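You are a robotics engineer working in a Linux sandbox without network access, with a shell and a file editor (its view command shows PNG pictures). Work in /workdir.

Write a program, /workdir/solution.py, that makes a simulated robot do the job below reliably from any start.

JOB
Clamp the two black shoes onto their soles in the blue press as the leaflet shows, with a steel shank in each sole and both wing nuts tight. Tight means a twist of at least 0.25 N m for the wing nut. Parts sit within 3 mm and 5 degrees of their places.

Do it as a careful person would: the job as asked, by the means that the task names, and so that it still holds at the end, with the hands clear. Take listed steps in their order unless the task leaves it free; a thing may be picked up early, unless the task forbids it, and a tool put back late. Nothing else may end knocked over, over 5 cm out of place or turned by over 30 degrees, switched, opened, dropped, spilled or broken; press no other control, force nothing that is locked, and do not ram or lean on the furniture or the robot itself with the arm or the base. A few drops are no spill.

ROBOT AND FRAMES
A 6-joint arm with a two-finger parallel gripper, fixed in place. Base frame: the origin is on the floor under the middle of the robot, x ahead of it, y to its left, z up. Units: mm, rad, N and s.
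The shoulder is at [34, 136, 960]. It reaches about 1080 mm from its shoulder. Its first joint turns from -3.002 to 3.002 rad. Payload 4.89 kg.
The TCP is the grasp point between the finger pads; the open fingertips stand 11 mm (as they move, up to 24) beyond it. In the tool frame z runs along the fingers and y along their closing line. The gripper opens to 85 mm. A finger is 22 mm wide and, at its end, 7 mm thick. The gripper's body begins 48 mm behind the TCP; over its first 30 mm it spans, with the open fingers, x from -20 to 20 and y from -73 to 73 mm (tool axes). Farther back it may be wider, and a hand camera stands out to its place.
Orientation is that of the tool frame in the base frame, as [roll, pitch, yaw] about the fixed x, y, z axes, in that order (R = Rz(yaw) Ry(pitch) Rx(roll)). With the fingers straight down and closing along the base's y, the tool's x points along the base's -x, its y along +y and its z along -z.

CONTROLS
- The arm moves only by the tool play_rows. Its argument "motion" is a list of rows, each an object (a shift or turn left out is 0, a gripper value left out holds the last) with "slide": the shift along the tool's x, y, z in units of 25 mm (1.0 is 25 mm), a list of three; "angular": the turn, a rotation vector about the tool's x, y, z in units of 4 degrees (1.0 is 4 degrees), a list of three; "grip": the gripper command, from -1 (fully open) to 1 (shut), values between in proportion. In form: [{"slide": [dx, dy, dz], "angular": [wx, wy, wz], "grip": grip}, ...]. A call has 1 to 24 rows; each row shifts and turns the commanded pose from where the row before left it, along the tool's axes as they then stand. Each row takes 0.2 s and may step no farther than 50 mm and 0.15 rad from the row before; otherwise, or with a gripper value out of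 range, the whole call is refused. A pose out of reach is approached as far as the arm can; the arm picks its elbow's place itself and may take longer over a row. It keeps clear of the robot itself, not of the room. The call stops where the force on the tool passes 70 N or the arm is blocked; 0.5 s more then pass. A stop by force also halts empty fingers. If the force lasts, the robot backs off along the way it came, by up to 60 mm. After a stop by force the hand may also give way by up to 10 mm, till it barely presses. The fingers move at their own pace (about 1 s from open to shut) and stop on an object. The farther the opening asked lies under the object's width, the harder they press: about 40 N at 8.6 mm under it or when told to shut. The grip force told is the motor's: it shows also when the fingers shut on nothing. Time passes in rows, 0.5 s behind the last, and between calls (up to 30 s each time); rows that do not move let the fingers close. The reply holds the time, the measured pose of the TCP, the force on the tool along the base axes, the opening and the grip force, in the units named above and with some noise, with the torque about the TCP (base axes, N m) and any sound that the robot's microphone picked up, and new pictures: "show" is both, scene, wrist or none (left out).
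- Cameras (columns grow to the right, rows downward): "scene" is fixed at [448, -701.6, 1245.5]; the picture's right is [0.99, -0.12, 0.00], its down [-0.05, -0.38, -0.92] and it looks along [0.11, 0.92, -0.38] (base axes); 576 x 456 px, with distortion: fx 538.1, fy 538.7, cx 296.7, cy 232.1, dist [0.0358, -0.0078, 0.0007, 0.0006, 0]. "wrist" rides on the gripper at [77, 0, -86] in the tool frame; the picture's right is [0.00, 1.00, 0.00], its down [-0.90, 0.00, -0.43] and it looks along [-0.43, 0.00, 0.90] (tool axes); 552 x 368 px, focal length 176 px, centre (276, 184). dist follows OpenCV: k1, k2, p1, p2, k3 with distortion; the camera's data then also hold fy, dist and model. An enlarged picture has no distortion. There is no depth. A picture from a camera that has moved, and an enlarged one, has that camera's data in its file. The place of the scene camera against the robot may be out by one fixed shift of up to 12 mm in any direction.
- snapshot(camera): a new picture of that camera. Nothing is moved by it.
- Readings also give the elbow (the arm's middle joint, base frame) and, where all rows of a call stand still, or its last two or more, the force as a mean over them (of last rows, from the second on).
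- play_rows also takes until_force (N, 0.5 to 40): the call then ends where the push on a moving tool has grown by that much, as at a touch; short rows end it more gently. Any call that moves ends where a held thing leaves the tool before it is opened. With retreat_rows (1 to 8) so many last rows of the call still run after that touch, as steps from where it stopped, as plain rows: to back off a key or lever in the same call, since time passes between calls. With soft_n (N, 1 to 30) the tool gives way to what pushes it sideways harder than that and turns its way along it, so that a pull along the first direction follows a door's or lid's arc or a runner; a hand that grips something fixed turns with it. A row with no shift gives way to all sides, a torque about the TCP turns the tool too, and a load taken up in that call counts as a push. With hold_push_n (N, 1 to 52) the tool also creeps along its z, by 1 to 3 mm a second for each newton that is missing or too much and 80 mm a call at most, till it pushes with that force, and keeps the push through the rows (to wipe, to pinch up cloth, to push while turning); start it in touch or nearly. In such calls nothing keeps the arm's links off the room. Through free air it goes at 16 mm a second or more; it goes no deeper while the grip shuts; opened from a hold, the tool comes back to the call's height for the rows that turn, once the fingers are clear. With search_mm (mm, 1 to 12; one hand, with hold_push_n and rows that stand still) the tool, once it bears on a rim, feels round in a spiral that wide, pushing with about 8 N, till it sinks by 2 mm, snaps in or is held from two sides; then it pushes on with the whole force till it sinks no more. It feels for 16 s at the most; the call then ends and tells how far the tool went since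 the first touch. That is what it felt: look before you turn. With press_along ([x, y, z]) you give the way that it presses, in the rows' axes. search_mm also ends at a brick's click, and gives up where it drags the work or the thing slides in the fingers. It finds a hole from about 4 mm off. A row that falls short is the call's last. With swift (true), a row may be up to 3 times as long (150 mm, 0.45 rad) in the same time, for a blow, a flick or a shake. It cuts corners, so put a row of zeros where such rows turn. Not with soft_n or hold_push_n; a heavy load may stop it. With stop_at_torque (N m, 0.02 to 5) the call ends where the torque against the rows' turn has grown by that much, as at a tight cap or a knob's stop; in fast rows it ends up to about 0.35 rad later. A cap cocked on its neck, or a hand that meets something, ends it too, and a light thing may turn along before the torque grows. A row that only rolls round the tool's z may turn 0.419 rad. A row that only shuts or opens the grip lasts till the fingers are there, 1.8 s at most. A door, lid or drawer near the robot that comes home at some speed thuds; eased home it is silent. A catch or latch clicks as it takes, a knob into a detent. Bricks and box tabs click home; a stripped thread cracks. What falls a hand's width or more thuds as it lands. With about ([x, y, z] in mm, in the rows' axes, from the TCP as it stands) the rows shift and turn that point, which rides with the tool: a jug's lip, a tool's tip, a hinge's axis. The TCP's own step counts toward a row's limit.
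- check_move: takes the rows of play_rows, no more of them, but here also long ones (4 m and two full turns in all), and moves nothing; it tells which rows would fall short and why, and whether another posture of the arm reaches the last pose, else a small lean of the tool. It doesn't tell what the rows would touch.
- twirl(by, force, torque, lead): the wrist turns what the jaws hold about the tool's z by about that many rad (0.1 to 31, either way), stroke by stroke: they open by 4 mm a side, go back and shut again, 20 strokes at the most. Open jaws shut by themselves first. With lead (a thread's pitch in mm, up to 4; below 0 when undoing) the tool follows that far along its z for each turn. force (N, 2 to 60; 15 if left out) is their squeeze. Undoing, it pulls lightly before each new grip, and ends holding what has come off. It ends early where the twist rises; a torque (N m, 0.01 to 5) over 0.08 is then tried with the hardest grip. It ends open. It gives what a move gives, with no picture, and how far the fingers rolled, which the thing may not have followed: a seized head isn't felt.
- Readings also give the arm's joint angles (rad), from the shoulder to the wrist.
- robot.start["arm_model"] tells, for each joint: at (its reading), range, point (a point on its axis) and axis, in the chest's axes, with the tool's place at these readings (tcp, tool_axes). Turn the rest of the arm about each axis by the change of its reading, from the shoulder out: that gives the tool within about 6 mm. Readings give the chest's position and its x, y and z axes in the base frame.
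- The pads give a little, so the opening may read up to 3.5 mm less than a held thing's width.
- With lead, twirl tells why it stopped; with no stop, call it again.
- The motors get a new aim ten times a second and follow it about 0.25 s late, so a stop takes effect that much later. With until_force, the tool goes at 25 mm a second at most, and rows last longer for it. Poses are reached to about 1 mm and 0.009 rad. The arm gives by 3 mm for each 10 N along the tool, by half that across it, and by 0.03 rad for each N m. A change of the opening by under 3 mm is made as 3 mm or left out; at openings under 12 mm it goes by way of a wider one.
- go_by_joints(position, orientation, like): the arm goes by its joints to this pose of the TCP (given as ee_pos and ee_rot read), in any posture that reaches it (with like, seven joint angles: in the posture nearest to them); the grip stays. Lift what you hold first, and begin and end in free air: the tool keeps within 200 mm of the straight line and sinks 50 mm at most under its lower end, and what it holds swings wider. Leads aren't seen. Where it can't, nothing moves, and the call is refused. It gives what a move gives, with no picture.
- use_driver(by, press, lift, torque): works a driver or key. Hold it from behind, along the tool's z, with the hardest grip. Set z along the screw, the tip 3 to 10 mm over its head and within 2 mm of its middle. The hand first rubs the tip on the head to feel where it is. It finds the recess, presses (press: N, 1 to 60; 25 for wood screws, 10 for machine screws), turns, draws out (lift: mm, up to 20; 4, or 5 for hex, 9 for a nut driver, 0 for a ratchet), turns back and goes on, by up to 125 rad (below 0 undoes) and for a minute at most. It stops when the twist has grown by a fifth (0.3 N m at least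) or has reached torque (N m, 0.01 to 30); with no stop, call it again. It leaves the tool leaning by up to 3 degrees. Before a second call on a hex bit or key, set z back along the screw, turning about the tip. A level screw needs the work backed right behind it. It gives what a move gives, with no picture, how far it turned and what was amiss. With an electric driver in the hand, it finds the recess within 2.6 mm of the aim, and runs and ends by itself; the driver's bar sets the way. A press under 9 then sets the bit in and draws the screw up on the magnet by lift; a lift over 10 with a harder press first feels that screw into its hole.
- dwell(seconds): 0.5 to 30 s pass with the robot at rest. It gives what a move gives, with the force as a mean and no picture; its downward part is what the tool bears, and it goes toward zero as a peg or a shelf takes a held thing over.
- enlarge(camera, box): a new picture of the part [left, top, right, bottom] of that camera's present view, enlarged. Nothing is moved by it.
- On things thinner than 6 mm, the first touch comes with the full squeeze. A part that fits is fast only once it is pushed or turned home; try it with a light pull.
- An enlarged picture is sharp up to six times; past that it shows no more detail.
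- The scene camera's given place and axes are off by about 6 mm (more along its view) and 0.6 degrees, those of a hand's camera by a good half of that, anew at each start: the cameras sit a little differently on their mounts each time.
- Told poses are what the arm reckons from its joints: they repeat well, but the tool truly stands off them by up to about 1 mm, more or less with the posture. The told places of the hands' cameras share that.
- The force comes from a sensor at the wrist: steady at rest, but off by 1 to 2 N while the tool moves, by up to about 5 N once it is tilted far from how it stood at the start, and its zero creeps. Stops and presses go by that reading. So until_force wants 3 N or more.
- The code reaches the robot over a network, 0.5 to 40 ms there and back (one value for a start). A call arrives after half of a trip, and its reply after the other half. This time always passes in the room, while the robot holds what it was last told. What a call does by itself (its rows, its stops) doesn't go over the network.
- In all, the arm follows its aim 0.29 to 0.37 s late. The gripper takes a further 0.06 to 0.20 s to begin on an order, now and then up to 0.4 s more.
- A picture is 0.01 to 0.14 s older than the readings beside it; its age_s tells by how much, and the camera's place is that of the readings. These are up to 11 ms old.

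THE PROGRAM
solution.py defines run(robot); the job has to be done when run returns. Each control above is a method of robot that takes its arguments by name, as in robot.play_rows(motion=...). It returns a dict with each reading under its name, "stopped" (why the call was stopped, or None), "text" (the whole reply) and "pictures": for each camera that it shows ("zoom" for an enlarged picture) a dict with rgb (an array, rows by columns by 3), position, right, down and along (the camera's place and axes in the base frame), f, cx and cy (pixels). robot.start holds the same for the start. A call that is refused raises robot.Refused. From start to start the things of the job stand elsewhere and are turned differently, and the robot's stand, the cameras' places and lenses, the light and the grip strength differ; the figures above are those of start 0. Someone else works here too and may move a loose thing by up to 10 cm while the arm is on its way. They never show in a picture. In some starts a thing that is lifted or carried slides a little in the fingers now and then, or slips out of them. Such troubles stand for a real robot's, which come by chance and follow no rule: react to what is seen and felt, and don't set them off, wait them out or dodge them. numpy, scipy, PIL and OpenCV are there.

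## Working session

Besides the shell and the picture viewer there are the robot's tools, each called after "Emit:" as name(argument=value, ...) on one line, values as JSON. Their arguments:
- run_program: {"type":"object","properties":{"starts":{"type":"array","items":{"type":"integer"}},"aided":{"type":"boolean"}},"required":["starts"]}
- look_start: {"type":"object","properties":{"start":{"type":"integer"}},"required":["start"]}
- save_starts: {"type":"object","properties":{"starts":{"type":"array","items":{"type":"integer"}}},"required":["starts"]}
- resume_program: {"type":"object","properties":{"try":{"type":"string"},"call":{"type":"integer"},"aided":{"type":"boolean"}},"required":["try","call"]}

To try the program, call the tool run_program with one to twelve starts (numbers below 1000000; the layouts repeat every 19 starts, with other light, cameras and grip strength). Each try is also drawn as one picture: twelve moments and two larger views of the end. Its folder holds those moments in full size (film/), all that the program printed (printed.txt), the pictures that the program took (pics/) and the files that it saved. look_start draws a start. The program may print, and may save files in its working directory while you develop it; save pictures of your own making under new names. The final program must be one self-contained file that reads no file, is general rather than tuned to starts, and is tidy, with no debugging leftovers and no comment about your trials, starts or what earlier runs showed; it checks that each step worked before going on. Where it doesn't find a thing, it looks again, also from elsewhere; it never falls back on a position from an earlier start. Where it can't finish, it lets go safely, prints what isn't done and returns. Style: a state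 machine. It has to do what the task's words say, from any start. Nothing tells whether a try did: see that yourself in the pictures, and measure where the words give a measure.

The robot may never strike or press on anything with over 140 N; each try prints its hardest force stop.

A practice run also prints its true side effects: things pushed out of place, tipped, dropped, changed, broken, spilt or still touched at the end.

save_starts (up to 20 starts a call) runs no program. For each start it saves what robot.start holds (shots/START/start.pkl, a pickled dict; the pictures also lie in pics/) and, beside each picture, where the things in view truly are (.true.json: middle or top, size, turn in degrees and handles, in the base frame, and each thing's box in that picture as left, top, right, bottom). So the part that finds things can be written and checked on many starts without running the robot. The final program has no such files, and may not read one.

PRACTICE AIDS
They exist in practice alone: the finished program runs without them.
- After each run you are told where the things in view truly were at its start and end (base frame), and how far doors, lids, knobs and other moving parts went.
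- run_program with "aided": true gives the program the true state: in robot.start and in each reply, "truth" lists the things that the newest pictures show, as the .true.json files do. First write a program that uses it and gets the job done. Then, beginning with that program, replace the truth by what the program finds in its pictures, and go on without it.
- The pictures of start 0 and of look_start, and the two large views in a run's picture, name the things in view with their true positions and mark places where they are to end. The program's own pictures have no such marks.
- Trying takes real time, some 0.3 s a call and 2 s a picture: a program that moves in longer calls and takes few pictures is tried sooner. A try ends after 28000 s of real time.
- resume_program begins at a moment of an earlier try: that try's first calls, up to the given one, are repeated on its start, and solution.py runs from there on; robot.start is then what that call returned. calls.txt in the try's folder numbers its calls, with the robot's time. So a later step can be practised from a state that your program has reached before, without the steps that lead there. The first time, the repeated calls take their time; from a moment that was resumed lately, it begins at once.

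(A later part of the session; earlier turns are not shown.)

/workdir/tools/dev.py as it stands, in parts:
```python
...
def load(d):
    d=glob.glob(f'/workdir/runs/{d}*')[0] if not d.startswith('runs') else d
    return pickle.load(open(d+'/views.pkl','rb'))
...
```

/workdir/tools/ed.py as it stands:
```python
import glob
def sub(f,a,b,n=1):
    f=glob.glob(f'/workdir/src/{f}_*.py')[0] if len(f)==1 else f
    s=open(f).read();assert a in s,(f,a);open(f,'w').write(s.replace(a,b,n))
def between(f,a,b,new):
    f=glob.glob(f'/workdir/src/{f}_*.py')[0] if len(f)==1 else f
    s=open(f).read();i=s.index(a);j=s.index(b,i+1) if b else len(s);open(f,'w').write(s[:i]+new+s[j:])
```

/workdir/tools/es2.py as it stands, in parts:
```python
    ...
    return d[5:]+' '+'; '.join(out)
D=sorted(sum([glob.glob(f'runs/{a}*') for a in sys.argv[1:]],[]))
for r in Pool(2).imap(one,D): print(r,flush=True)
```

Emit:
run_program(starts=[300,301,302,303,304,305,306], aided=false)

```text
start 300: the program ran to its end; ended at 1312 s after 724 calls; force stops 0; side effects: none; picture: runs/042_start300/film.png
truly, at the start (base frame, mm): left gum cup sole middle [363.0, 642.0, 746.0], turned 45.0 degrees; left black shoe without sole middle [322.0, 744.0, 777.0], turned 44.0 degrees; press saddle middle [294.0, 834.0, 777.0], turned 45.0 degrees; steel shank middle [138.0, 630.0, 759.0], turned -42.0 degrees; press washer middle [200.0, 573.0, 759.0], turned -42.0 degrees; right gum cup sole middle [744.0, 288.0, 746.0], turned 45.0 degrees; right black shoe without sole middle [815.0, 213.0, 777.0], turned 45.0 degrees; press saddle middle [978.0, 197.0, 756.0], turned -139.0 degrees; steel shank middle [587.0, 211.0, 759.0], turned -47.0 degrees; press washer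 middle [644.0, 150.0, 759.0], turned -47.0 degrees; press beam middle [384.0, 545.0, 749.0], turned 45.0 degrees; wing nut middle [172.0, 726.0, 751.0], turned -157.0 degrees; wing nut middle [736.0, 301.0, 758.0], turned 129.0 degrees; leaflet middle [673.0, 585.0, 873.0], turned -45.0 degrees; right hardware board middle [632.0, 163.0, 752.0], turned -47.0 degrees
truly, at the end (base frame, mm): left gum cup sole middle [479.0, 460.0, 768.0], turned 45.0 degrees; left black shoe without sole middle [479.0, 461.0, 806.0], turned 45.0 degrees; press saddle middle [477.0, 460.0, 828.0], turned 45.0 degrees; press washer middle [417.0, 493.0, 878.0], turned -79.0 degrees; right gum cup sole middle [549.0, 389.0, 768.0], turned 45.0 degrees; right black shoe without sole middle [548.0, 389.0, 806.0], turned 46.0 degrees; press saddle middle [548.0, 387.0, 828.0], turned 45.0 degrees; press washer middle [581.0, 328.0, 878.0], turned -18.0 degrees; press beam middle [499.0, 410.0, 868.0], turned -45.0 degrees; wing nut middle [581.0, 328.0, 891.0], turned -52.0 degrees; wing nut middle [417.0, 492.0, 891.0], turned -52.0 degrees; right hardware board middle [632.0, 163.0, 752.0], turned -47.0 degrees; leaflet middle [673.0, 585.0, 873.0], turned -45.0 degrees; right saddle rest middle [852.0, 130.0, 766.0], turned 45.0 degrees
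truly, parts that move: heel end flap of the upper turns from 110 (shut) to 0 (open) degrees: -0 at the start, -0 to -0 on the way, -0 at the end; far heel flap of the upper turns from 110 (shut) to 0 (open) degrees: -0 at the start, -0 to -0 on the way, -0 at the end
the right wing nut bears 0.50 N m
the left wing nut bears 0.58 N m
the right wing nut bears 0.54 N m
Done.

start 301: the program ran to its end; ended at 1881 s after 990 calls; force stops 0; side effects: none; picture: runs/042_start301/film.png
truly, at the start (base frame, mm): left gum cup sole middle [306.0, 581.0, 746.0], turned 45.0 degrees; left black shoe without sole middle [244.0, 678.0, 777.0], turned 44.0 degrees; press saddle middle [147.0, 751.0, 777.0], turned 53.0 degrees; steel shank middle [95.0, 560.0, 759.0], turned -45.0 degrees; press washer middle [155.0, 500.0, 759.0], turned -45.0 degrees; right gum cup sole middle [670.0, 217.0, 746.0], turned 45.0 degrees; right black shoe without sole middle [750.0, 139.0, 777.0], turned 44.0 degrees; press saddle middle [909.0, 128.0, 752.0], turned 31.0 degrees; steel shank middle [523.0, 110.0, 759.0], turned -45.0 degrees; press washer middle [583.0, 51.0, 759.0], turned -45.0 degrees; press beam middle [314.0, 474.0, 749.0], turned 45.0 degrees; wing nut middle [73.0, 512.0, 751.0], turned -57.0 degrees; wing nut middle [652.0, 137.0, 751.0], turned -135.0 degrees; left hardware board middle [142.0, 513.0, 752.0], turned -45.0 degrees
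truly, at the end (base frame, mm): left gum cup sole middle [408.0, 389.0, 768.0], turned 44.0 degrees; left black shoe without sole middle [407.0, 389.0, 806.0], turned 45.0 degrees; press saddle middle [405.0, 389.0, 828.0], turned 45.0 degrees; press washer middle [346.0, 422.0, 878.0], turned -81.0 degrees; right gum cup sole middle [477.0, 319.0, 768.0], turned 45.0 degrees; right black shoe without sole middle [477.0, 320.0, 806.0], turned 45.0 degrees; press saddle middle [477.0, 318.0, 828.0], turned 45.0 degrees; press washer middle [511.0, 258.0, 878.0], turned -9.0 degrees; press beam middle [429.0, 339.0, 868.0], turned -45.0 degrees; wing nut middle [346.0, 422.0, 891.0], turned -48.0 degrees; wing nut middle [510.0, 258.0, 891.0], turned -54.0 degrees; leaflet middle [603.0, 514.0, 873.0], turned -45.0 degrees; right hardware board middle [571.0, 64.0, 752.0], turned -45.0 degrees; right saddle rest middle [782.0, 60.0, 766.0], turned 45.0 degrees
truly, parts that move: heel end flap of the upper turns from 110 (shut) to 0 (open) degrees: -0 at the start, -0 to -0 on the way, -0 at the end; far heel flap of the upper turns from 110 (shut) to 0 (open) degrees: -0 at the start, -0 to -0 on the way, -0 at the end
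PLACE: the shank has slipped out of the fingers
FETCH: something is in the way to the shank
FETCH: something is in the way to the shank
PLACE: the washer does not go home
the right wing nut bears 0.66 N m
the left wing nut bears 0.52 N m
the right wing nut bears 0.72 N m
Done.

start 302: the program ran to its end; ended at 1494 s after 797 calls; force stops 0; side effects: none; picture: runs/042_start302/film.png
truly, at the start (base frame, mm): left gum cup sole middle [225.0, 661.0, 746.0], turned 46.0 degrees; left black shoe without sole middle [190.0, 768.0, 777.0], turned 45.0 degrees; press saddle middle [93.0, 824.0, 777.0], turned 32.0 degrees; steel shank middle [7.0, 635.0, 759.0], turned -49.0 degrees; press washer middle [62.0, 572.0, 759.0], turned -49.0 degrees; right gum cup sole middle [599.0, 288.0, 746.0], turned 45.0 degrees; right black shoe without sole middle [673.0, 209.0, 777.0], turned 44.0 degrees; press saddle middle [719.0, 94.0, 777.0], turned 40.0 degrees; steel shank middle [451.0, 179.0, 759.0], turned -44.0 degrees; press washer middle [511.0, 121.0, 759.0], turned -44.0 degrees; press beam middle [243.0, 545.0, 749.0], turned 45.0 degrees; wing nut middle [-60.0, 719.0, 751.0], turned 75.0 degrees; wing nut middle [630.0, 299.0, 757.0], turned -148.0 degrees; leaflet middle [532.0, 585.0, 873.0], turned -45.0 degrees
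truly, at the end (base frame, mm): left gum cup sole middle [337.0, 458.0, 768.0], turned 45.0 degrees; left black shoe without sole middle [337.0, 458.0, 806.0], turned 45.0 degrees; press saddle middle [335.0, 458.0, 828.0], turned 45.0 degrees; press washer middle [276.0, 493.0, 878.0], turned -74.0 degrees; right gum cup sole middle [407.0, 390.0, 768.0], turned 45.0 degrees; right black shoe without sole middle [407.0, 390.0, 806.0], turned 45.0 degrees; press saddle middle [407.0, 389.0, 828.0], turned 45.0 degrees; press washer middle [439.0, 328.0, 878.0], turned -13.0 degrees; press beam middle [357.0, 411.0, 868.0], turned 135.0 degrees; wing nut middle [439.0, 328.0, 891.0], turned 126.0 degrees; wing nut middle [275.0, 492.0, 891.0], turned -52.0 degrees; leaflet middle [532.0, 585.0, 873.0], turned -45.0 degrees; right hardware board middle [498.0, 134.0, 752.0], turned -44.0 degrees
truly, parts that move: heel end flap of the upper turns from 110 (shut) to 0 (open) degrees: -0 at the start, -0 to -0 on the way, -0 at the end; far heel flap of the upper turns from 110 (shut) to 0 (open) degrees: -0 at the start, -0 to -0 on the way, -0 at the end
FETCH: the sole is not where it should be
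FETCH: the saddle lies otherwise than expected
FETCH: the saddle lies otherwise than expected
the right wing nut bears 0.63 N m
the left wing nut bears 0.71 N m
the right wing nut bears 0.70 N m
Done.

start 303: the program ran to its end; ended at 1901 s after 1022 calls; force stops 0; side effects: none; picture: runs/042_start303/film.png
truly, at the start (base frame, mm): left gum cup sole middle [376.0, 584.0, 746.0], turned 45.0 degrees; left black shoe without sole middle [301.0, 656.0, 777.0], turned 45.0 degrees; press saddle middle [248.0, 767.0, 752.0], turned -176.0 degrees; steel shank middle [146.0, 563.0, 759.0], turned -43.0 degrees; press washer middle [207.0, 505.0, 759.0], turned -43.0 degrees; right gum cup sole middle [740.0, 217.0, 746.0], turned 45.0 degrees; right black shoe without sole middle [815.0, 142.0, 777.0], turned 45.0 degrees; press saddle middle [982.0, 99.0, 753.0], turned -134.0 degrees; steel shank middle [616.0, 78.0, 759.0], turned -44.0 degrees; press washer middle [677.0, 20.0, 759.0], turned -44.0 degrees; press beam middle [378.0, 463.0, 749.0], turned 45.0 degrees; wing nut middle [74.0, 660.0, 751.0], turned 10.0 degrees; wing nut middle [479.0, 155.0, 751.0], turned 86.0 degrees; left hardware board middle [194.0, 518.0, 752.0], turned -43.0 degrees; left saddle rest middle [219.0, 693.0, 766.0], turned 45.0 degrees; leaflet middle [673.0, 514.0, 873.0], turned -45.0 degrees
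truly, at the end (base frame, mm): left gum cup sole middle [478.0, 389.0, 768.0], turned 44.0 degrees; left black shoe without sole middle [477.0, 388.0, 806.0], turned 44.0 degrees; press saddle middle [476.0, 388.0, 828.0], turned 45.0 degrees; press washer middle [416.0, 422.0, 878.0], turned -82.0 degrees; right gum cup sole middle [548.0, 320.0, 768.0], turned 45.0 degrees; right black shoe without sole middle [548.0, 320.0, 806.0], turned 45.0 degrees; press saddle middle [548.0, 319.0, 828.0], turned 45.0 degrees; press washer middle [582.0, 258.0, 878.0], turned -9.0 degrees; press beam middle [499.0, 340.0, 868.0], turned -45.0 degrees; wing nut middle [581.0, 258.0, 891.0], turned -53.0 degrees; wing nut middle [417.0, 422.0, 891.0], turned 131.0 degrees; leaflet middle [673.0, 514.0, 873.0], turned -45.0 degrees; right hardware board middle [664.0, 33.0, 752.0], turned -44.0 degrees
truly, parts that move: far heel flap of the upper turns from 110 (shut) to 0 (open) degrees: -0 at the start, -0 to -0 on the way, -0 at the end; heel end flap of the upper turns from 110 (shut) to 0 (open) degrees: -0 at the start, -0 to -0 on the way, -0 at the end
FETCH: the shank has slipped out of the fingers
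FETCH: the shank lies otherwise than expected
PLACE: the shoe has slipped out of the fingers
FETCH: the wing nut has slipped out of the fingers
the right wing nut bears 0.66 N m
the left wing nut bears 0.56 N m
the right wing nut bears 0.51 N m
Done.

start 304: the program ran to its end; ended at 1603 s after 878 calls; force stops 0; side effects: none; picture: runs/042_start304/film.png
truly, at the start (base frame, mm): left gum cup sole middle [341.0, 546.0, 746.0], turned 45.0 degrees; left black shoe without sole middle [306.0, 667.0, 777.0], turned 48.0 degrees; press saddle middle [204.0, 731.0, 752.0], turned -147.0 degrees; steel shank middle [130.0, 524.0, 759.0], turned -45.0 degrees; press washer middle [190.0, 465.0, 759.0], turned -45.0 degrees; right gum cup sole middle [709.0, 179.0, 746.0], turned 44.0 degrees; right black shoe without sole middle [786.0, 102.0, 777.0], turned 45.0 degrees; press saddle middle [786.0, -93.0, 756.0], turned 53.0 degrees; steel shank middle [585.0, 68.0, 759.0], turned -48.0 degrees; press washer middle [641.0, 5.0, 759.0], turned -48.0 degrees; press beam middle [335.0, 430.0, 749.0], turned 46.0 degrees; wing nut middle [66.0, 598.0, 751.0], turned -28.0 degrees; wing nut middle [699.0, 187.0, 757.0], turned 10.0 degrees; left hardware board middle [177.0, 478.0, 752.0], turned -45.0 degrees; leaflet middle [638.0, 479.0, 873.0], turned -45.0 degrees
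truly, at the end (base frame, mm): left gum cup sole middle [443.0, 353.0, 768.0], turned 44.0 degrees; left black shoe without sole middle [443.0, 353.0, 806.0], turned 44.0 degrees; press saddle middle [441.0, 353.0, 828.0], turned 45.0 degrees; press washer middle [381.0, 386.0, 878.0], turned -83.0 degrees; right gum cup sole middle [513.0, 284.0, 768.0], turned 46.0 degrees; right black shoe without sole middle [513.0, 284.0, 806.0], turned 46.0 degrees; press saddle middle [513.0, 282.0, 828.0], turned 45.0 degrees; press washer middle [546.0, 222.0, 878.0], turned -14.0 degrees; press beam middle [464.0, 304.0, 868.0], turned -45.0 degrees; wing nut middle [546.0, 222.0, 891.0], turned -53.0 degrees; wing nut middle [381.0, 386.0, 891.0], turned 127.0 degrees; leaflet middle [638.0, 479.0, 873.0], turned -45.0 degrees; right hardware board middle [629.0, 19.0, 752.0], turned -48.0 degrees
truly, parts that move: far heel flap of the upper turns from 110 (shut) to 0 (open) degrees: -0 at the start, -0 to -0 on the way, -0 at the end; near heel flap of the upper turns from 110 (shut) to 0 (open) degrees: -0 at the start, -0 to -0 on the way, -0 at the end; heel end flap of the upper turns from 110 (shut) to 0 (open) degrees: -0 at the start, -0 to -0 on the way, -0 at the end
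the right wing nut bears 0.51 N m
the left wing nut bears 0.82 N m
the right wing nut bears 0.66 N m
Done.

start 305: the program ran to its end; ended at 1494 s after 842 calls; force stops 0; side effects: none; picture: runs/042_start305/film.png
truly, at the start (base frame, mm): left gum cup sole middle [412.0, 617.0, 746.0], turned 45.0 degrees; left black shoe without sole middle [332.0, 682.0, 777.0], turned 47.0 degrees; press saddle middle [181.0, 693.0, 752.0], turned -142.0 degrees; steel shank middle [201.0, 595.0, 759.0], turned -45.0 degrees; press washer middle [261.0, 536.0, 759.0], turned -45.0 degrees; right gum cup sole middle [776.0, 253.0, 746.0], turned 45.0 degrees; right black shoe without sole middle [864.0, 189.0, 777.0], turned 49.0 degrees; press saddle middle [981.0, 79.0, 753.0], turned -143.0 degrees; steel shank middle [639.0, 125.0, 759.0], turned -44.0 degrees; press washer middle [700.0, 67.0, 759.0], turned -44.0 degrees; press beam middle [420.0, 509.0, 749.0], turned 45.0 degrees; wing nut middle [325.0, 522.0, 758.0], turned -89.0 degrees; wing nut middle [665.0, 205.0, 751.0], turned -105.0 degrees
truly, at the end (base frame, mm): left gum cup sole middle [514.0, 423.0, 768.0], turned 45.0 degrees; left black shoe without sole middle [513.0, 423.0, 806.0], turned 45.0 degrees; press saddle middle [512.0, 423.0, 828.0], turned 45.0 degrees; press washer middle [453.0, 457.0, 878.0], turned -82.0 degrees; right gum cup sole middle [583.0, 355.0, 768.0], turned 45.0 degrees; right black shoe without sole middle [583.0, 356.0, 806.0], turned 45.0 degrees; press saddle middle [583.0, 354.0, 828.0], turned 45.0 degrees; press washer middle [616.0, 293.0, 878.0], turned -12.0 degrees; press beam middle [535.0, 375.0, 868.0], turned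 -45.0 degrees; wing nut middle [452.0, 457.0, 891.0], turned -52.0 degrees; wing nut middle [616.0, 293.0, 891.0], turned -55.0 degrees; leaflet middle [709.0, 550.0, 873.0], turned -45.0 degrees; right hardware board middle [687.0, 79.0, 752.0], turned -44.0 degrees
truly, parts that move: far heel flap of the upper turns from 110 (shut) to 0 (open) degrees: -0 at the start, -0 to -0 on the way, -0 at the end; near heel flap of the upper turns from 110 (shut) to 0 (open) degrees: -0 at the start, -0 to -0 on the way, -0 at the end; heel end flap of the upper turns from 110 (shut) to 0 (open) degrees: -0 at the start, -0 to -0 on the way, -0 at the end
the right wing nut bears 0.50 N m
the left wing nut bears 0.68 N m
the right wing nut bears 0.80 N m
Done.

start 306: the program ran to its end; ended at 1783 s after 953 calls; force stops 0; side effects: none; picture: runs/042_start306/film.png
truly, at the start (base frame, mm): left gum cup sole middle [270.0, 617.0, 746.0], turned 45.0 degrees; left black shoe without sole middle [200.0, 694.0, 777.0], turned 48.0 degrees; press saddle middle [76.0, 722.0, 752.0], turned -130.0 degrees; steel shank middle [58.0, 584.0, 759.0], turned -47.0 degrees; press washer middle [116.0, 522.0, 759.0], turned -47.0 degrees; right gum cup sole middle [634.0, 253.0, 746.0], turned 45.0 degrees; right black shoe without sole middle [702.0, 175.0, 777.0], turned 46.0 degrees; press saddle middle [709.0, -23.0, 752.0], turned 38.0 degrees; steel shank middle [484.0, 152.0, 759.0], turned -46.0 degrees; press washer middle [543.0, 91.0, 759.0], turned -46.0 degrees; press beam middle [278.0, 509.0, 749.0], turned 45.0 degrees; wing nut middle [251.0, 599.0, 757.0], turned 165.0 degrees; wing nut middle [633.0, 6.0, 751.0], turned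 -125.0 degrees; leaflet middle [567.0, 550.0, 873.0], turned -45.0 degrees; left hardware board middle [103.0, 535.0, 752.0], turned -47.0 degrees; right hardware board middle [530.0, 104.0, 752.0], turned -46.0 degrees
truly, at the end (base frame, mm): left gum cup sole middle [372.0, 423.0, 768.0], turned 45.0 degrees; left black shoe without sole middle [372.0, 423.0, 806.0], turned 45.0 degrees; press saddle middle [371.0, 423.0, 828.0], turned 45.0 degrees; press washer middle [311.0, 457.0, 878.0], turned -71.0 degrees; right gum cup sole middle [441.0, 354.0, 768.0], turned 46.0 degrees; right black shoe without sole middle [441.0, 353.0, 806.0], turned 45.0 degrees; press saddle middle [441.0, 352.0, 828.0], turned 45.0 degrees; press washer middle [476.0, 293.0, 878.0], turned -9.0 degrees; press beam middle [393.0, 375.0, 868.0], turned -45.0 degrees; wing nut middle [311.0, 457.0, 891.0], turned 129.0 degrees; wing nut middle [475.0, 293.0, 891.0], turned -53.0 degrees; leaflet middle [567.0, 550.0, 873.0], turned -45.0 degrees; right hardware board middle [530.0, 104.0, 752.0], turned -46.0 degrees; right saddle rest middle [746.0, 95.0, 766.0], turned 45.0 degrees
truly, parts that move: far heel flap of the upper turns from 110 (shut) to 0 (open) degrees: -0 at the start, -0 to -0 on the way, -0 at the end; near heel flap of the upper turns from 110 (shut) to 0 (open) degrees: -0 at the start, -0 to -0 on the way, -0 at the end; heel end flap of the upper turns from 110 (shut) to 0 (open) degrees: -0 at the start, -0 to -0 on the way, -0 at the end
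FETCH: something is in the way to the wing nut
FETCH: the saddle has slipped out of the fingers
PLACE: the saddle has slipped out of the fingers
the right wing nut bears 0.64 N m
the left wing nut bears 0.56 N m
the right wing nut bears 0.73 N m
Done.
```

```bash
cd /workdir; cat src/*.py | cmp - solution.py && echo same; cp solution.py /workdir/tools/final_042.py; ls runs/042_start301 runs/042_start301/film | head -40; ls runs/042_start301/pics | wc -l; ls runs/042_start301/pics | sed -n '1,8p'; cat $(ls runs/042_start301/pics/*zoom.json | sed -n 20p); sed -n '100,104p' runs/042_start301/calls.txt | cut -c1-200
```

```text
same
runs/042_start301:
calls.txt
film
film.png
pics
printed.txt
solution.py

runs/042_start301/film:
00_0s.png
01_44s.png
02_107s.png
03_197s.png
04_314s.png
05_442s.png
06_676s.png
07_878s.png
08_1101s.png
09_1361s.png
10_1594s.png
11_1881s.png
394
000_scene.json
000_scene.png
000_wrist.json
000_wrist.png
001_scene.json
001_scene.png
002_wrist.json
002_wrist.png
{"position": [471.7, 271.5, 1012.9], "right": [-0.708, 0.7062, -0.0014], "down": [0.6372, 0.6396, 0.43], "along": [0.3046, 0.3035, -0.9029], "f": 297.8, "cx": 105.0, "cy": 311.6, "age_s": 0.05}100 202.7 s play_rows
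101 204.0 s play_rows
102 204.1 s enlarge
103 206.4 s play_rows
104 209.1 s play_rows
```

View /workdir/runs/042_start301/film.png

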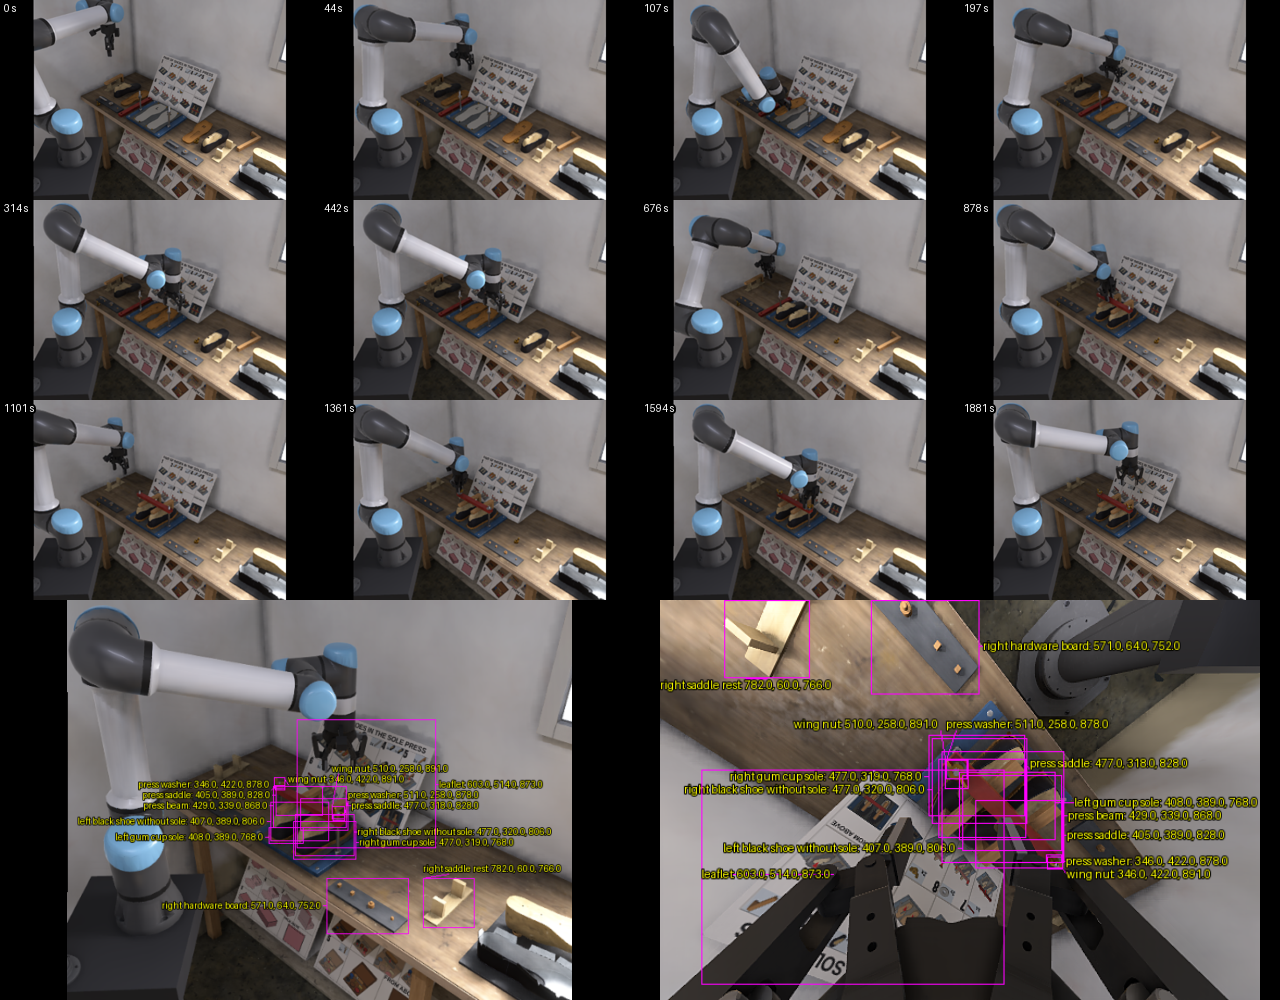

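```bash
cd /workdir; cat > tools/shk.py <<'E'
# shk.py RUNS : for each try, the last two views of each sole's recess before the shoe covers it -> v/shk.png
import sys,glob,json,numpy as np,cv2
rows=[]
def press(lay):
    for f in glob.glob(f'shots/*/pics/*.true.json'):
        if int(f.split('/')[1])%19!=lay: continue
        T=json.load(open(f));T=T if isinstance(T,list) else T['things']
        for t in T:
            if t['name']=='leaflet':
                a=np.radians(t['yaw']+90);R=np.array([[np.cos(a),-np.sin(a),0],[np.sin(a),np.cos(a),0],[0,0,1]])
                return R,np.r_[t['centre'][:2],740]-227*R[:,0]
LEAF=json.loads(sys.argv[1])
for d in sorted(sum([glob.glob(f'runs/{a}*') for a in sys.argv[2:]],[])):
    s=d.split('start')[1];x,y,yaw=LEAF[s];a=np.radians(yaw)
    R=np.array([[np.cos(a),-np.sin(a),0],[np.sin(a),np.cos(a),0],[0,0,1]]);o=np.array([x,y,740.])+19.8*R[:,0]
    X,Y=np.meshgrid(np.arange(-55,55,.4),np.arange(20,-20,-.4));row=[]
    for side in(1,-1):
        P=np.dstack([X-30.4,Y+side*53.4,0*X+27.5])@R.T+o;got=[]
        for f in sorted(glob.glob(d+'/pics/*zoom.json'))[:130]:
            c=json.load(open(f));L=(P-c['position'])@np.c_[c['right'],c['down'],c['along']]
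            if L[...,2].min()<30: continue
            px=(L[...,:2]/L[...,2:]*c['f']+[c['cx']-.5,c['cy']-.5]).astype(np.float32)
            im=cv2.imread(f[:-4]+'png');h,w=im.shape[:2]
            if np.abs(px[50,137]/[w,h]-.5).max()>.3: continue
            t=cv2.remap(im,px,None,cv2.INTER_CUBIC);b=np.r_[t[12:25,60:200],t[75:88,60:200]].reshape(-1,3).astype(float)
            if np.mean((b[:,2]>1.5*b[:,0])&(b[:,2]>35))>.85:
                cv2.putText(t,f'{s} {"LR"[side<0]} {f.split("/")[-1][:3]}',(2,12),0,.4,(255,255,255));got.append(t)
        row+=([np.zeros(X.shape+(3,),np.uint8)]*2+got)[-2:]
    rows.append(np.hstack(row))
cv2.imwrite('v/shk.png',np.vstack(rows))
E
python3 tools/shk.py '{"300":[499,410,45],"301":[428.5,339.5,45],"302":[357,410.5,45],"303":[499,340,45],"304":[463.7,304,45],"305":[534.5,375,45],"306":[393,375,45]}' 042
```

```text
(no output)
```

View /workdir/v/shk.png

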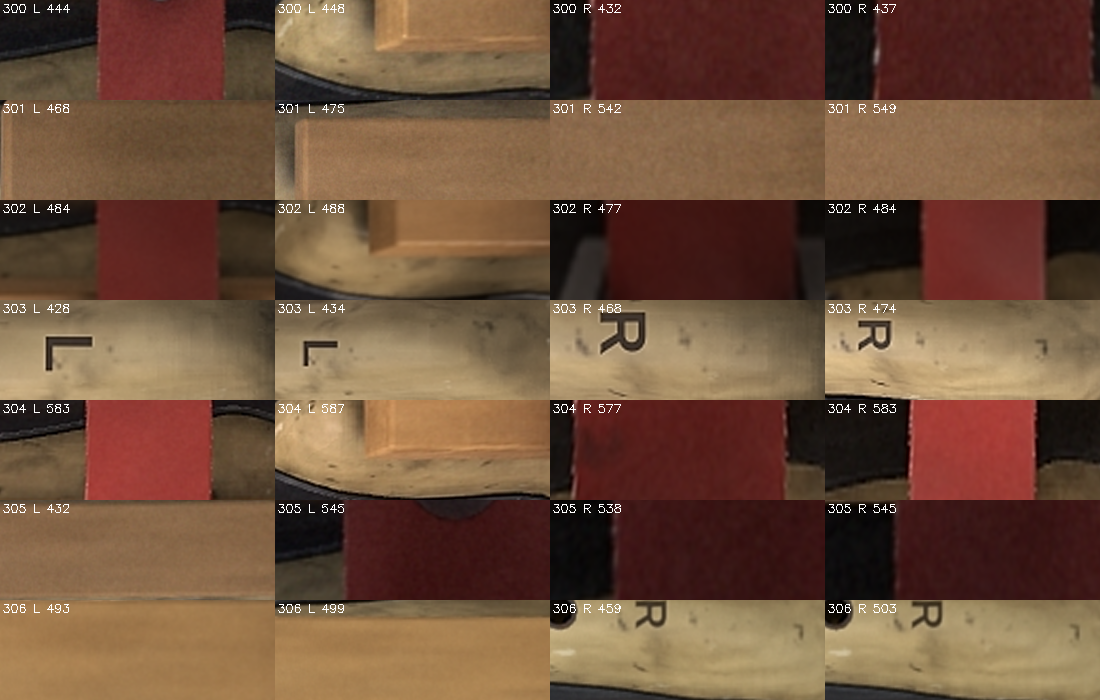

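```bash
cd /workdir; python3 - <<'E'
exec(open('tools/ed.py').read())
between('tools/shk.py','def press','LEAF=','')
sub('tools/shk.py',"if np.mean((b[:,2]>1.5*b[:,0])&(b[:,2]>35))>.85:",
"m=t[42:58,60:215].reshape(-1,3).astype(float)\n            if np.mean((b[:,2]>1.9*b[:,0])&(b[:,1]>1.3*b[:,0])&(b[:,2]>1.25*b[:,1])&(b[:,2]>35))>.8 and np.median(m[:,2]/(m[:,0]+1))<1.5:")
E
python3 tools/shk.py '{"300":[499,410,45],"301":[428.5,339.5,45],"302":[357,410.5,45],"303":[499,340,45],"304":[463.7,304,45],"305":[534.5,375,45],"306":[393,375,45]}' 042
```

```text
(no output)
```

View /workdir/v/shk.png

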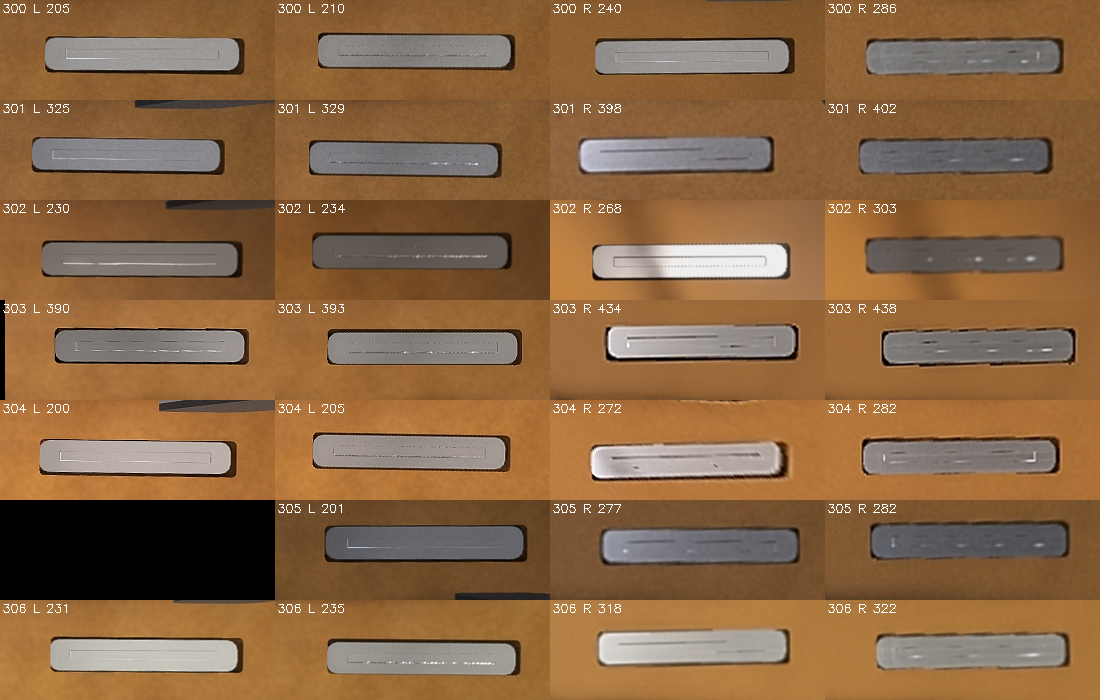

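```bash
cd /workdir; cmp solution.py tools/final_042.py && echo same; ls runs | tail -2
```

```text
same
042_start305
042_start306
```

Emit:
run_program(starts=[307,308,309,310,311,312], aided=false)

```text
start 307: the program ran to its end; ended at 1692 s after 912 calls; force stops 0; side effects: none; picture: runs/043_start307/film.png
truly, at the start (base frame, mm): left gum cup sole middle [278.0, 560.0, 746.0], turned 45.0 degrees; left black shoe without sole middle [207.0, 642.0, 777.0], turned 44.0 degrees; press saddle middle [54.0, 684.0, 752.0], turned -150.0 degrees; steel shank middle [60.0, 524.0, 759.0], turned -45.0 degrees; press washer middle [119.0, 465.0, 759.0], turned -45.0 degrees; right gum cup sole middle [634.0, 182.0, 746.0], turned 45.0 degrees; right black shoe without sole middle [709.0, 107.0, 777.0], turned 45.0 degrees; press saddle middle [788.0, 14.0, 759.0], turned -30.0 degrees; steel shank middle [502.0, 76.0, 759.0], turned -47.0 degrees; press washer middle [559.0, 15.0, 759.0], turned -47.0 degrees; press beam middle [278.0, 439.0, 749.0], turned 45.0 degrees; wing nut middle [275.0, 549.0, 757.0], turned -170.0 degrees; wing nut middle [715.0, -96.0, 751.0], turned 92.0 degrees; right hardware board middle [547.0, 28.0, 752.0], turned -47.0 degrees; right saddle rest middle [746.0, 24.0, 766.0], turned 45.0 degrees
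truly, at the end (base frame, mm): left gum cup sole middle [372.0, 353.0, 768.0], turned 45.0 degrees; left black shoe without sole middle [372.0, 353.0, 806.0], turned 45.0 degrees; press saddle middle [371.0, 352.0, 828.0], turned 45.0 degrees; press washer middle [310.0, 386.0, 878.0], turned -68.0 degrees; right gum cup sole middle [441.0, 284.0, 768.0], turned 46.0 degrees; right black shoe without sole middle [441.0, 284.0, 806.0], turned 46.0 degrees; press saddle middle [440.0, 282.0, 828.0], turned 45.0 degrees; press washer middle [475.0, 223.0, 878.0], turned -9.0 degrees; press beam middle [393.0, 304.0, 868.0], turned -45.0 degrees; wing nut middle [311.0, 386.0, 891.0], turned -51.0 degrees; wing nut middle [475.0, 222.0, 891.0], turned 127.0 degrees; leaflet middle [567.0, 479.0, 873.0], turned -45.0 degrees; right hardware board middle [547.0, 28.0, 752.0], turned -47.0 degrees; right saddle rest middle [746.0, 24.0, 766.0], turned 45.0 degrees
truly, parts that move: far heel flap of the upper turns from 110 (shut) to 0 (open) degrees: -0 at the start, -0 to -0 on the way, -0 at the end; heel end flap of the upper turns from 110 (shut) to 0 (open) degrees: -0 at the start, -0 to -0 on the way, -0 at the end
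FETCH: the saddle has slipped out of the fingers
FETCH: the beam is not where it should be
the right wing nut bears 0.68 N m
the left wing nut bears 0.62 N m
the right wing nut bears 0.73 N m
Done.

start 308: the program ran to its end; ended at 1694 s after 870 calls; force stops 0; side effects: none; picture: runs/043_start308/film.png
truly, at the start (base frame, mm): left gum cup sole middle [270.0, 546.0, 746.0], turned 45.0 degrees; left black shoe without sole middle [192.0, 618.0, 777.0], turned 43.0 degrees; press saddle middle [36.0, 701.0, 752.0], turned 41.0 degrees; steel shank middle [60.0, 524.0, 759.0], turned -45.0 degrees; press washer middle [119.0, 465.0, 759.0], turned -45.0 degrees; right gum cup sole middle [634.0, 182.0, 746.0], turned 45.0 degrees; right black shoe without sole middle [712.0, 112.0, 777.0], turned 41.0 degrees; press saddle middle [822.0, 61.0, 752.0], turned 53.0 degrees; steel shank middle [534.0, 45.0, 759.0], turned -45.0 degrees; press washer middle [593.0, -15.0, 759.0], turned -45.0 degrees; press beam middle [278.0, 439.0, 749.0], turned 45.0 degrees; wing nut middle [57.0, 453.0, 751.0], turned 159.0 degrees; wing nut middle [453.0, 86.0, 751.0], turned -11.0 degrees; right hardware board middle [581.0, -2.0, 752.0], turned -45.0 degrees; right saddle rest middle [746.0, 24.0, 766.0], turned 45.0 degrees; heel end flap of the upper middle [774.0, -130.0, 804.0], turned to -0.0 degrees (shut 110.0, open 0.0)
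truly, at the end (base frame, mm): left gum cup sole middle [372.0, 353.0, 768.0], turned 45.0 degrees; left black shoe without sole middle [373.0, 353.0, 806.0], turned 45.0 degrees; press saddle middle [371.0, 353.0, 828.0], turned 45.0 degrees; press washer middle [310.0, 386.0, 878.0], turned -68.0 degrees; right gum cup sole middle [442.0, 284.0, 768.0], turned 46.0 degrees; right black shoe without sole middle [441.0, 285.0, 806.0], turned 45.0 degrees; press saddle middle [441.0, 283.0, 828.0], turned 45.0 degrees; press washer middle [475.0, 222.0, 878.0], turned -10.0 degrees; press beam middle [394.0, 304.0, 868.0], turned -45.0 degrees; wing nut middle [311.0, 386.0, 891.0], turned 130.0 degrees; wing nut middle [475.0, 222.0, 891.0], turned -50.0 degrees; leaflet middle [567.0, 479.0, 873.0], turned -45.0 degrees; right hardware board middle [581.0, -2.0, 752.0], turned -45.0 degrees; right saddle rest middle [746.0, 24.0, 766.0], turned 45.0 degrees
truly, parts that move: heel end flap of the upper turns from 110 (shut) to 0 (open) degrees: -0 at the start, -0 to -0 on the way, -0 at the end; far heel flap of the upper turns from 110 (shut) to 0 (open) degrees: -0 at the start, -0 to -0 on the way, -0 at the end
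FETCH: something is in the way to the saddle
FETCH: the wing nut is not where it should be
the right wing nut bears 0.54 N m
the left wing nut bears 0.62 N m
the right wing nut bears 0.55 N m
Done.

start 309: the program ran to its end; ended at 2093 s after 708 calls; force stops 0; side effects: none; picture: runs/043_start309/film.png
truly, at the start (base frame, mm): left gum cup sole middle [341.0, 758.0, 746.0], turned 45.0 degrees; left black shoe without sole middle [266.0, 833.0, 777.0], turned 45.0 degrees; press saddle middle [231.0, 950.0, 758.0], turned 5.0 degrees; steel shank middle [130.0, 736.0, 759.0], turned -45.0 degrees; press washer middle [190.0, 677.0, 759.0], turned -45.0 degrees; right gum cup sole middle [705.0, 394.0, 746.0], turned 45.0 degrees; right black shoe without sole middle [796.0, 331.0, 777.0], turned 46.0 degrees; press saddle middle [855.0, 223.0, 752.0], turned 34.0 degrees; steel shank middle [594.0, 243.0, 759.0], turned -44.0 degrees; press washer middle [654.0, 184.0, 759.0], turned -44.0 degrees; press beam middle [345.0, 642.0, 749.0], turned 46.0 degrees; wing nut middle [97.0, 885.0, 751.0], turned -152.0 degrees; wing nut middle [651.0, 454.0, 751.0], turned 98.0 degrees; left hardware board middle [177.0, 690.0, 752.0], turned -45.0 degrees; left saddle rest middle [184.0, 870.0, 766.0], turned 45.0 degrees
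truly, at the end (base frame, mm): left gum cup sole middle [443.0, 565.0, 768.0], turned 45.0 degrees; left black shoe without sole middle [443.0, 565.0, 806.0], turned 45.0 degrees; press saddle middle [293.0, 1014.0, 752.0], turned -4.0 degrees; press washer middle [190.0, 677.0, 759.0], turned -45.0 degrees; right gum cup sole middle [513.0, 496.0, 768.0], turned 46.0 degrees; right black shoe without sole middle [513.0, 496.0, 806.0], turned 46.0 degrees; press saddle middle [855.0, 223.0, 752.0], turned 34.0 degrees; press washer middle [654.0, 184.0, 759.0], turned -44.0 degrees; press beam middle [345.0, 642.0, 749.0], turned 46.0 degrees; wing nut middle [97.0, 885.0, 751.0], turned -152.0 degrees; wing nut middle [651.0, 454.0, 751.0], turned 98.0 degrees; left saddle rest middle [183.0, 869.0, 766.0], turned 45.0 degrees; left hardware board middle [177.0, 690.0, 752.0], turned -45.0 degrees; leaflet middle [638.0, 691.0, 873.0], turned -45.0 degrees
truly, parts that move: far heel flap of the upper turns from 110 (shut) to 0 (open) degrees: -0 at the start, -0 to -0 on the way, -0 at the end; heel end flap of the upper turns from 110 (shut) to 0 (open) degrees: -0 at the start, -0 to -0 on the way, -0 at the end
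PLACE: the sole has swung round in the fingers
FETCH: something is in the way to the saddle
FETCH: something is in the way to the saddle
FETCH: something is in the way to the saddle
FETCH: the saddle has slipped out of the fingers
FETCH: the saddle is not where it should be
CHOOSE: the saddle cannot be taken as it lies
CHOOSE: the saddle cannot be taken as it lies
CHOOSE: the saddle cannot be taken as it lies
CHOOSE: the saddle cannot be taken as it lies
CHOOSE: the saddle cannot be taken as it lies
CHOOSE: the saddle cannot be taken as it lies
CHOOSE: the saddle cannot be taken as it lies
CHOOSE: the saddle cannot be taken as it lies
CHOOSE: the saddle cannot be taken as it lies
CHOOSE: the saddle cannot be taken as it lies
CHOOSE: the saddle cannot be taken as it lies
Not done: the left saddle is not in place; the right saddle is not in place; the beam is not in place; the left washer is not in place; the right washer is not in place; the left wing nut is not in place; the right wing nut is not in place; the left wing nut is not tight; the right wing nut is not tight

start 310: the program ran to its end; ended at 1614 s after 889 calls; force stops 0; side effects: none; picture: runs/043_start310/film.png
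truly, at the start (base frame, mm): left gum cup sole middle [199.0, 617.0, 746.0], turned 45.0 degrees; left black shoe without sole middle [129.0, 691.0, 777.0], turned 48.0 degrees; press saddle middle [10.0, 761.0, 757.0], turned -137.0 degrees; steel shank middle [-11.0, 595.0, 759.0], turned -45.0 degrees; press washer middle [48.0, 536.0, 759.0], turned -45.0 degrees; right gum cup sole middle [563.0, 253.0, 746.0], turned 45.0 degrees; right black shoe without sole middle [644.0, 188.0, 777.0], turned 44.0 degrees; press saddle middle [738.0, 121.0, 752.0], turned 77.0 degrees; steel shank middle [424.0, 134.0, 759.0], turned -45.0 degrees; press washer middle [483.0, 74.0, 759.0], turned -45.0 degrees; press beam middle [203.0, 505.0, 749.0], turned 46.0 degrees; wing nut middle [59.0, 454.0, 751.0], turned 129.0 degrees; wing nut middle [605.0, -23.0, 751.0], turned -20.0 degrees; leaflet middle [497.0, 550.0, 873.0], turned -45.0 degrees
truly, at the end (base frame, mm): left gum cup sole middle [302.0, 424.0, 768.0], turned 45.0 degrees; left black shoe without sole middle [302.0, 423.0, 806.0], turned 45.0 degrees; press saddle middle [300.0, 423.0, 828.0], turned 45.0 degrees; press washer middle [240.0, 458.0, 878.0], turned -72.0 degrees; right gum cup sole middle [371.0, 355.0, 768.0], turned 45.0 degrees; right black shoe without sole middle [370.0, 355.0, 806.0], turned 46.0 degrees; press saddle middle [370.0, 354.0, 828.0], turned 45.0 degrees; press washer middle [405.0, 293.0, 878.0], turned -8.0 degrees; press beam middle [322.0, 375.0, 868.0], turned 135.0 degrees; wing nut middle [240.0, 457.0, 891.0], turned -50.0 degrees; wing nut middle [404.0, 293.0, 891.0], turned 129.0 degrees; leaflet middle [497.0, 550.0, 873.0], turned -45.0 degrees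; right hardware board middle [470.0, 87.0, 752.0], turned -45.0 degrees; right saddle rest middle [677.0, 95.0, 766.0], turned 45.0 degrees
truly, parts that move: heel end flap of the upper turns from 110 (shut) to 0 (open) degrees: -0 at the start, -0 to -0 on the way, -0 at the end; far heel flap of the upper turns from 110 (shut) to 0 (open) degrees: -0 at the start, -0 to -0 on the way, -0 at the end; near heel flap of the upper turns from 110 (shut) to 0 (open) degrees: -0 at the start, -0 to -0 on the way, -0 at the end
PLACE: the shank has slipped out of the fingers
FETCH: the shoe is not where it should be
the right wing nut bears 0.66 N m
the left wing nut bears 0.54 N m
the right wing nut bears 0.66 N m
Done.

start 311: the program ran to its end; ended at 1573 s after 878 calls; force stops 0; side effects: none; picture: runs/043_start311/film.png
truly, at the start (base frame, mm): left gum cup sole middle [412.0, 687.0, 746.0], turned 45.0 degrees; left black shoe without sole middle [337.0, 762.0, 777.0], turned 45.0 degrees; press saddle middle [294.0, 863.0, 757.0], turned -141.0 degrees; steel shank middle [170.0, 699.0, 759.0], turned -44.0 degrees; press washer middle [231.0, 640.0, 759.0], turned -44.0 degrees; right gum cup sole middle [785.0, 326.0, 746.0], turned 45.0 degrees; right black shoe without sole middle [868.0, 256.0, 777.0], turned 45.0 degrees; press saddle middle [967.0, 216.0, 752.0], turned 44.0 degrees; steel shank middle [693.0, 172.0, 759.0], turned -48.0 degrees; press washer middle [750.0, 110.0, 759.0], turned -48.0 degrees; press beam middle [420.0, 580.0, 749.0], turned 45.0 degrees; wing nut middle [208.0, 874.0, 751.0], turned 107.0 degrees; wing nut middle [733.0, 382.0, 751.0], turned 132.0 degrees; left hardware board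 middle [218.0, 653.0, 752.0], turned -44.0 degrees
truly, at the end (base frame, mm): left gum cup sole middle [514.0, 494.0, 768.0], turned 45.0 degrees; left black shoe without sole middle [514.0, 493.0, 806.0], turned 45.0 degrees; press saddle middle [512.0, 493.0, 828.0], turned 45.0 degrees; press washer middle [453.0, 528.0, 878.0], turned -65.0 degrees; right gum cup sole middle [583.0, 425.0, 768.0], turned 46.0 degrees; right black shoe without sole middle [582.0, 424.0, 806.0], turned 46.0 degrees; press saddle middle [582.0, 422.0, 828.0], turned 45.0 degrees; press washer middle [616.0, 363.0, 878.0], turned -19.0 degrees; press beam middle [535.0, 445.0, 868.0], turned -45.0 degrees; wing nut middle [616.0, 364.0, 891.0], turned 126.0 degrees; wing nut middle [452.0, 528.0, 891.0], turned -51.0 degrees; leaflet middle [709.0, 620.0, 873.0], turned -45.0 degrees; right hardware board middle [738.0, 123.0, 752.0], turned -48.0 degrees; right saddle rest middle [888.0, 166.0, 766.0], turned 45.0 degrees
truly, parts that move: far heel flap of the upper turns from 110 (shut) to 0 (open) degrees: -0 at the start, -0 to -0 on the way, -0 at the end; near heel flap of the upper turns from 110 (shut) to 0 (open) degrees: -0 at the start, -0 to -0 on the way, -0 at the end; heel end flap of the upper turns from 110 (shut) to 0 (open) degrees: -0 at the start, -0 to -0 on the way, -0 at the end
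FETCH: the sole is not where it should be
the right wing nut bears 0.53 N m
the left wing nut bears 0.66 N m
the right wing nut bears 0.61 N m
Done.

start 312: the program ran to its end; ended at 1533 s after 857 calls; force stops 0; side effects: none; picture: runs/043_start312/film.png
truly, at the start (base frame, mm): left gum cup sole middle [374.0, 593.0, 746.0], turned 45.0 degrees; left black shoe without sole middle [292.0, 653.0, 777.0], turned 45.0 degrees; press saddle middle [311.0, 827.0, 752.0], turned 24.0 degrees; steel shank middle [156.0, 560.0, 759.0], turned -48.0 degrees; press washer middle [212.0, 497.0, 759.0], turned -48.0 degrees; right gum cup sole middle [740.0, 217.0, 746.0], turned 45.0 degrees; right black shoe without sole middle [822.0, 143.0, 777.0], turned 44.0 degrees; press saddle middle [969.0, 82.0, 752.0], turned -134.0 degrees; steel shank middle [625.0, 100.0, 759.0], turned -45.0 degrees; press washer middle [685.0, 41.0, 759.0], turned -45.0 degrees; press beam middle [378.0, 475.0, 749.0], turned 46.0 degrees; wing nut middle [361.0, 568.0, 757.0], turned 3.0 degrees; wing nut middle [601.0, 205.0, 751.0], turned -17.0 degrees
truly, at the end (base frame, mm): left gum cup sole middle [479.0, 388.0, 768.0], turned 45.0 degrees; left black shoe without sole middle [478.0, 388.0, 806.0], turned 45.0 degrees; press saddle middle [477.0, 388.0, 828.0], turned 45.0 degrees; press washer middle [417.0, 422.0, 878.0], turned -80.0 degrees; right gum cup sole middle [548.0, 319.0, 768.0], turned 46.0 degrees; right black shoe without sole middle [547.0, 319.0, 806.0], turned 46.0 degrees; press saddle middle [548.0, 316.0, 828.0], turned 45.0 degrees; press washer middle [582.0, 257.0, 878.0], turned -6.0 degrees; press beam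 middle [499.0, 339.0, 868.0], turned -45.0 degrees; wing nut middle [417.0, 422.0, 891.0], turned 130.0 degrees; wing nut middle [581.0, 258.0, 891.0], turned 127.0 degrees; leaflet middle [673.0, 514.0, 873.0], turned -45.0 degrees; right hardware board middle [672.0, 53.0, 752.0], turned -45.0 degrees; right saddle rest middle [852.0, 60.0, 766.0], turned 45.0 degrees
truly, parts that move: heel end flap of the upper turns from 110 (shut) to 0 (open) degrees: -0 at the start, -0 to -0 on the way, -0 at the end; far heel flap of the upper turns from 110 (shut) to 0 (open) degrees: -0 at the start, -0 to -0 on the way, -0 at the end
FETCH: the saddle lies otherwise than expected
the right wing nut bears 0.54 N m
the left wing nut bears 0.63 N m
the right wing nut bears 0.62 N m
Done.
```

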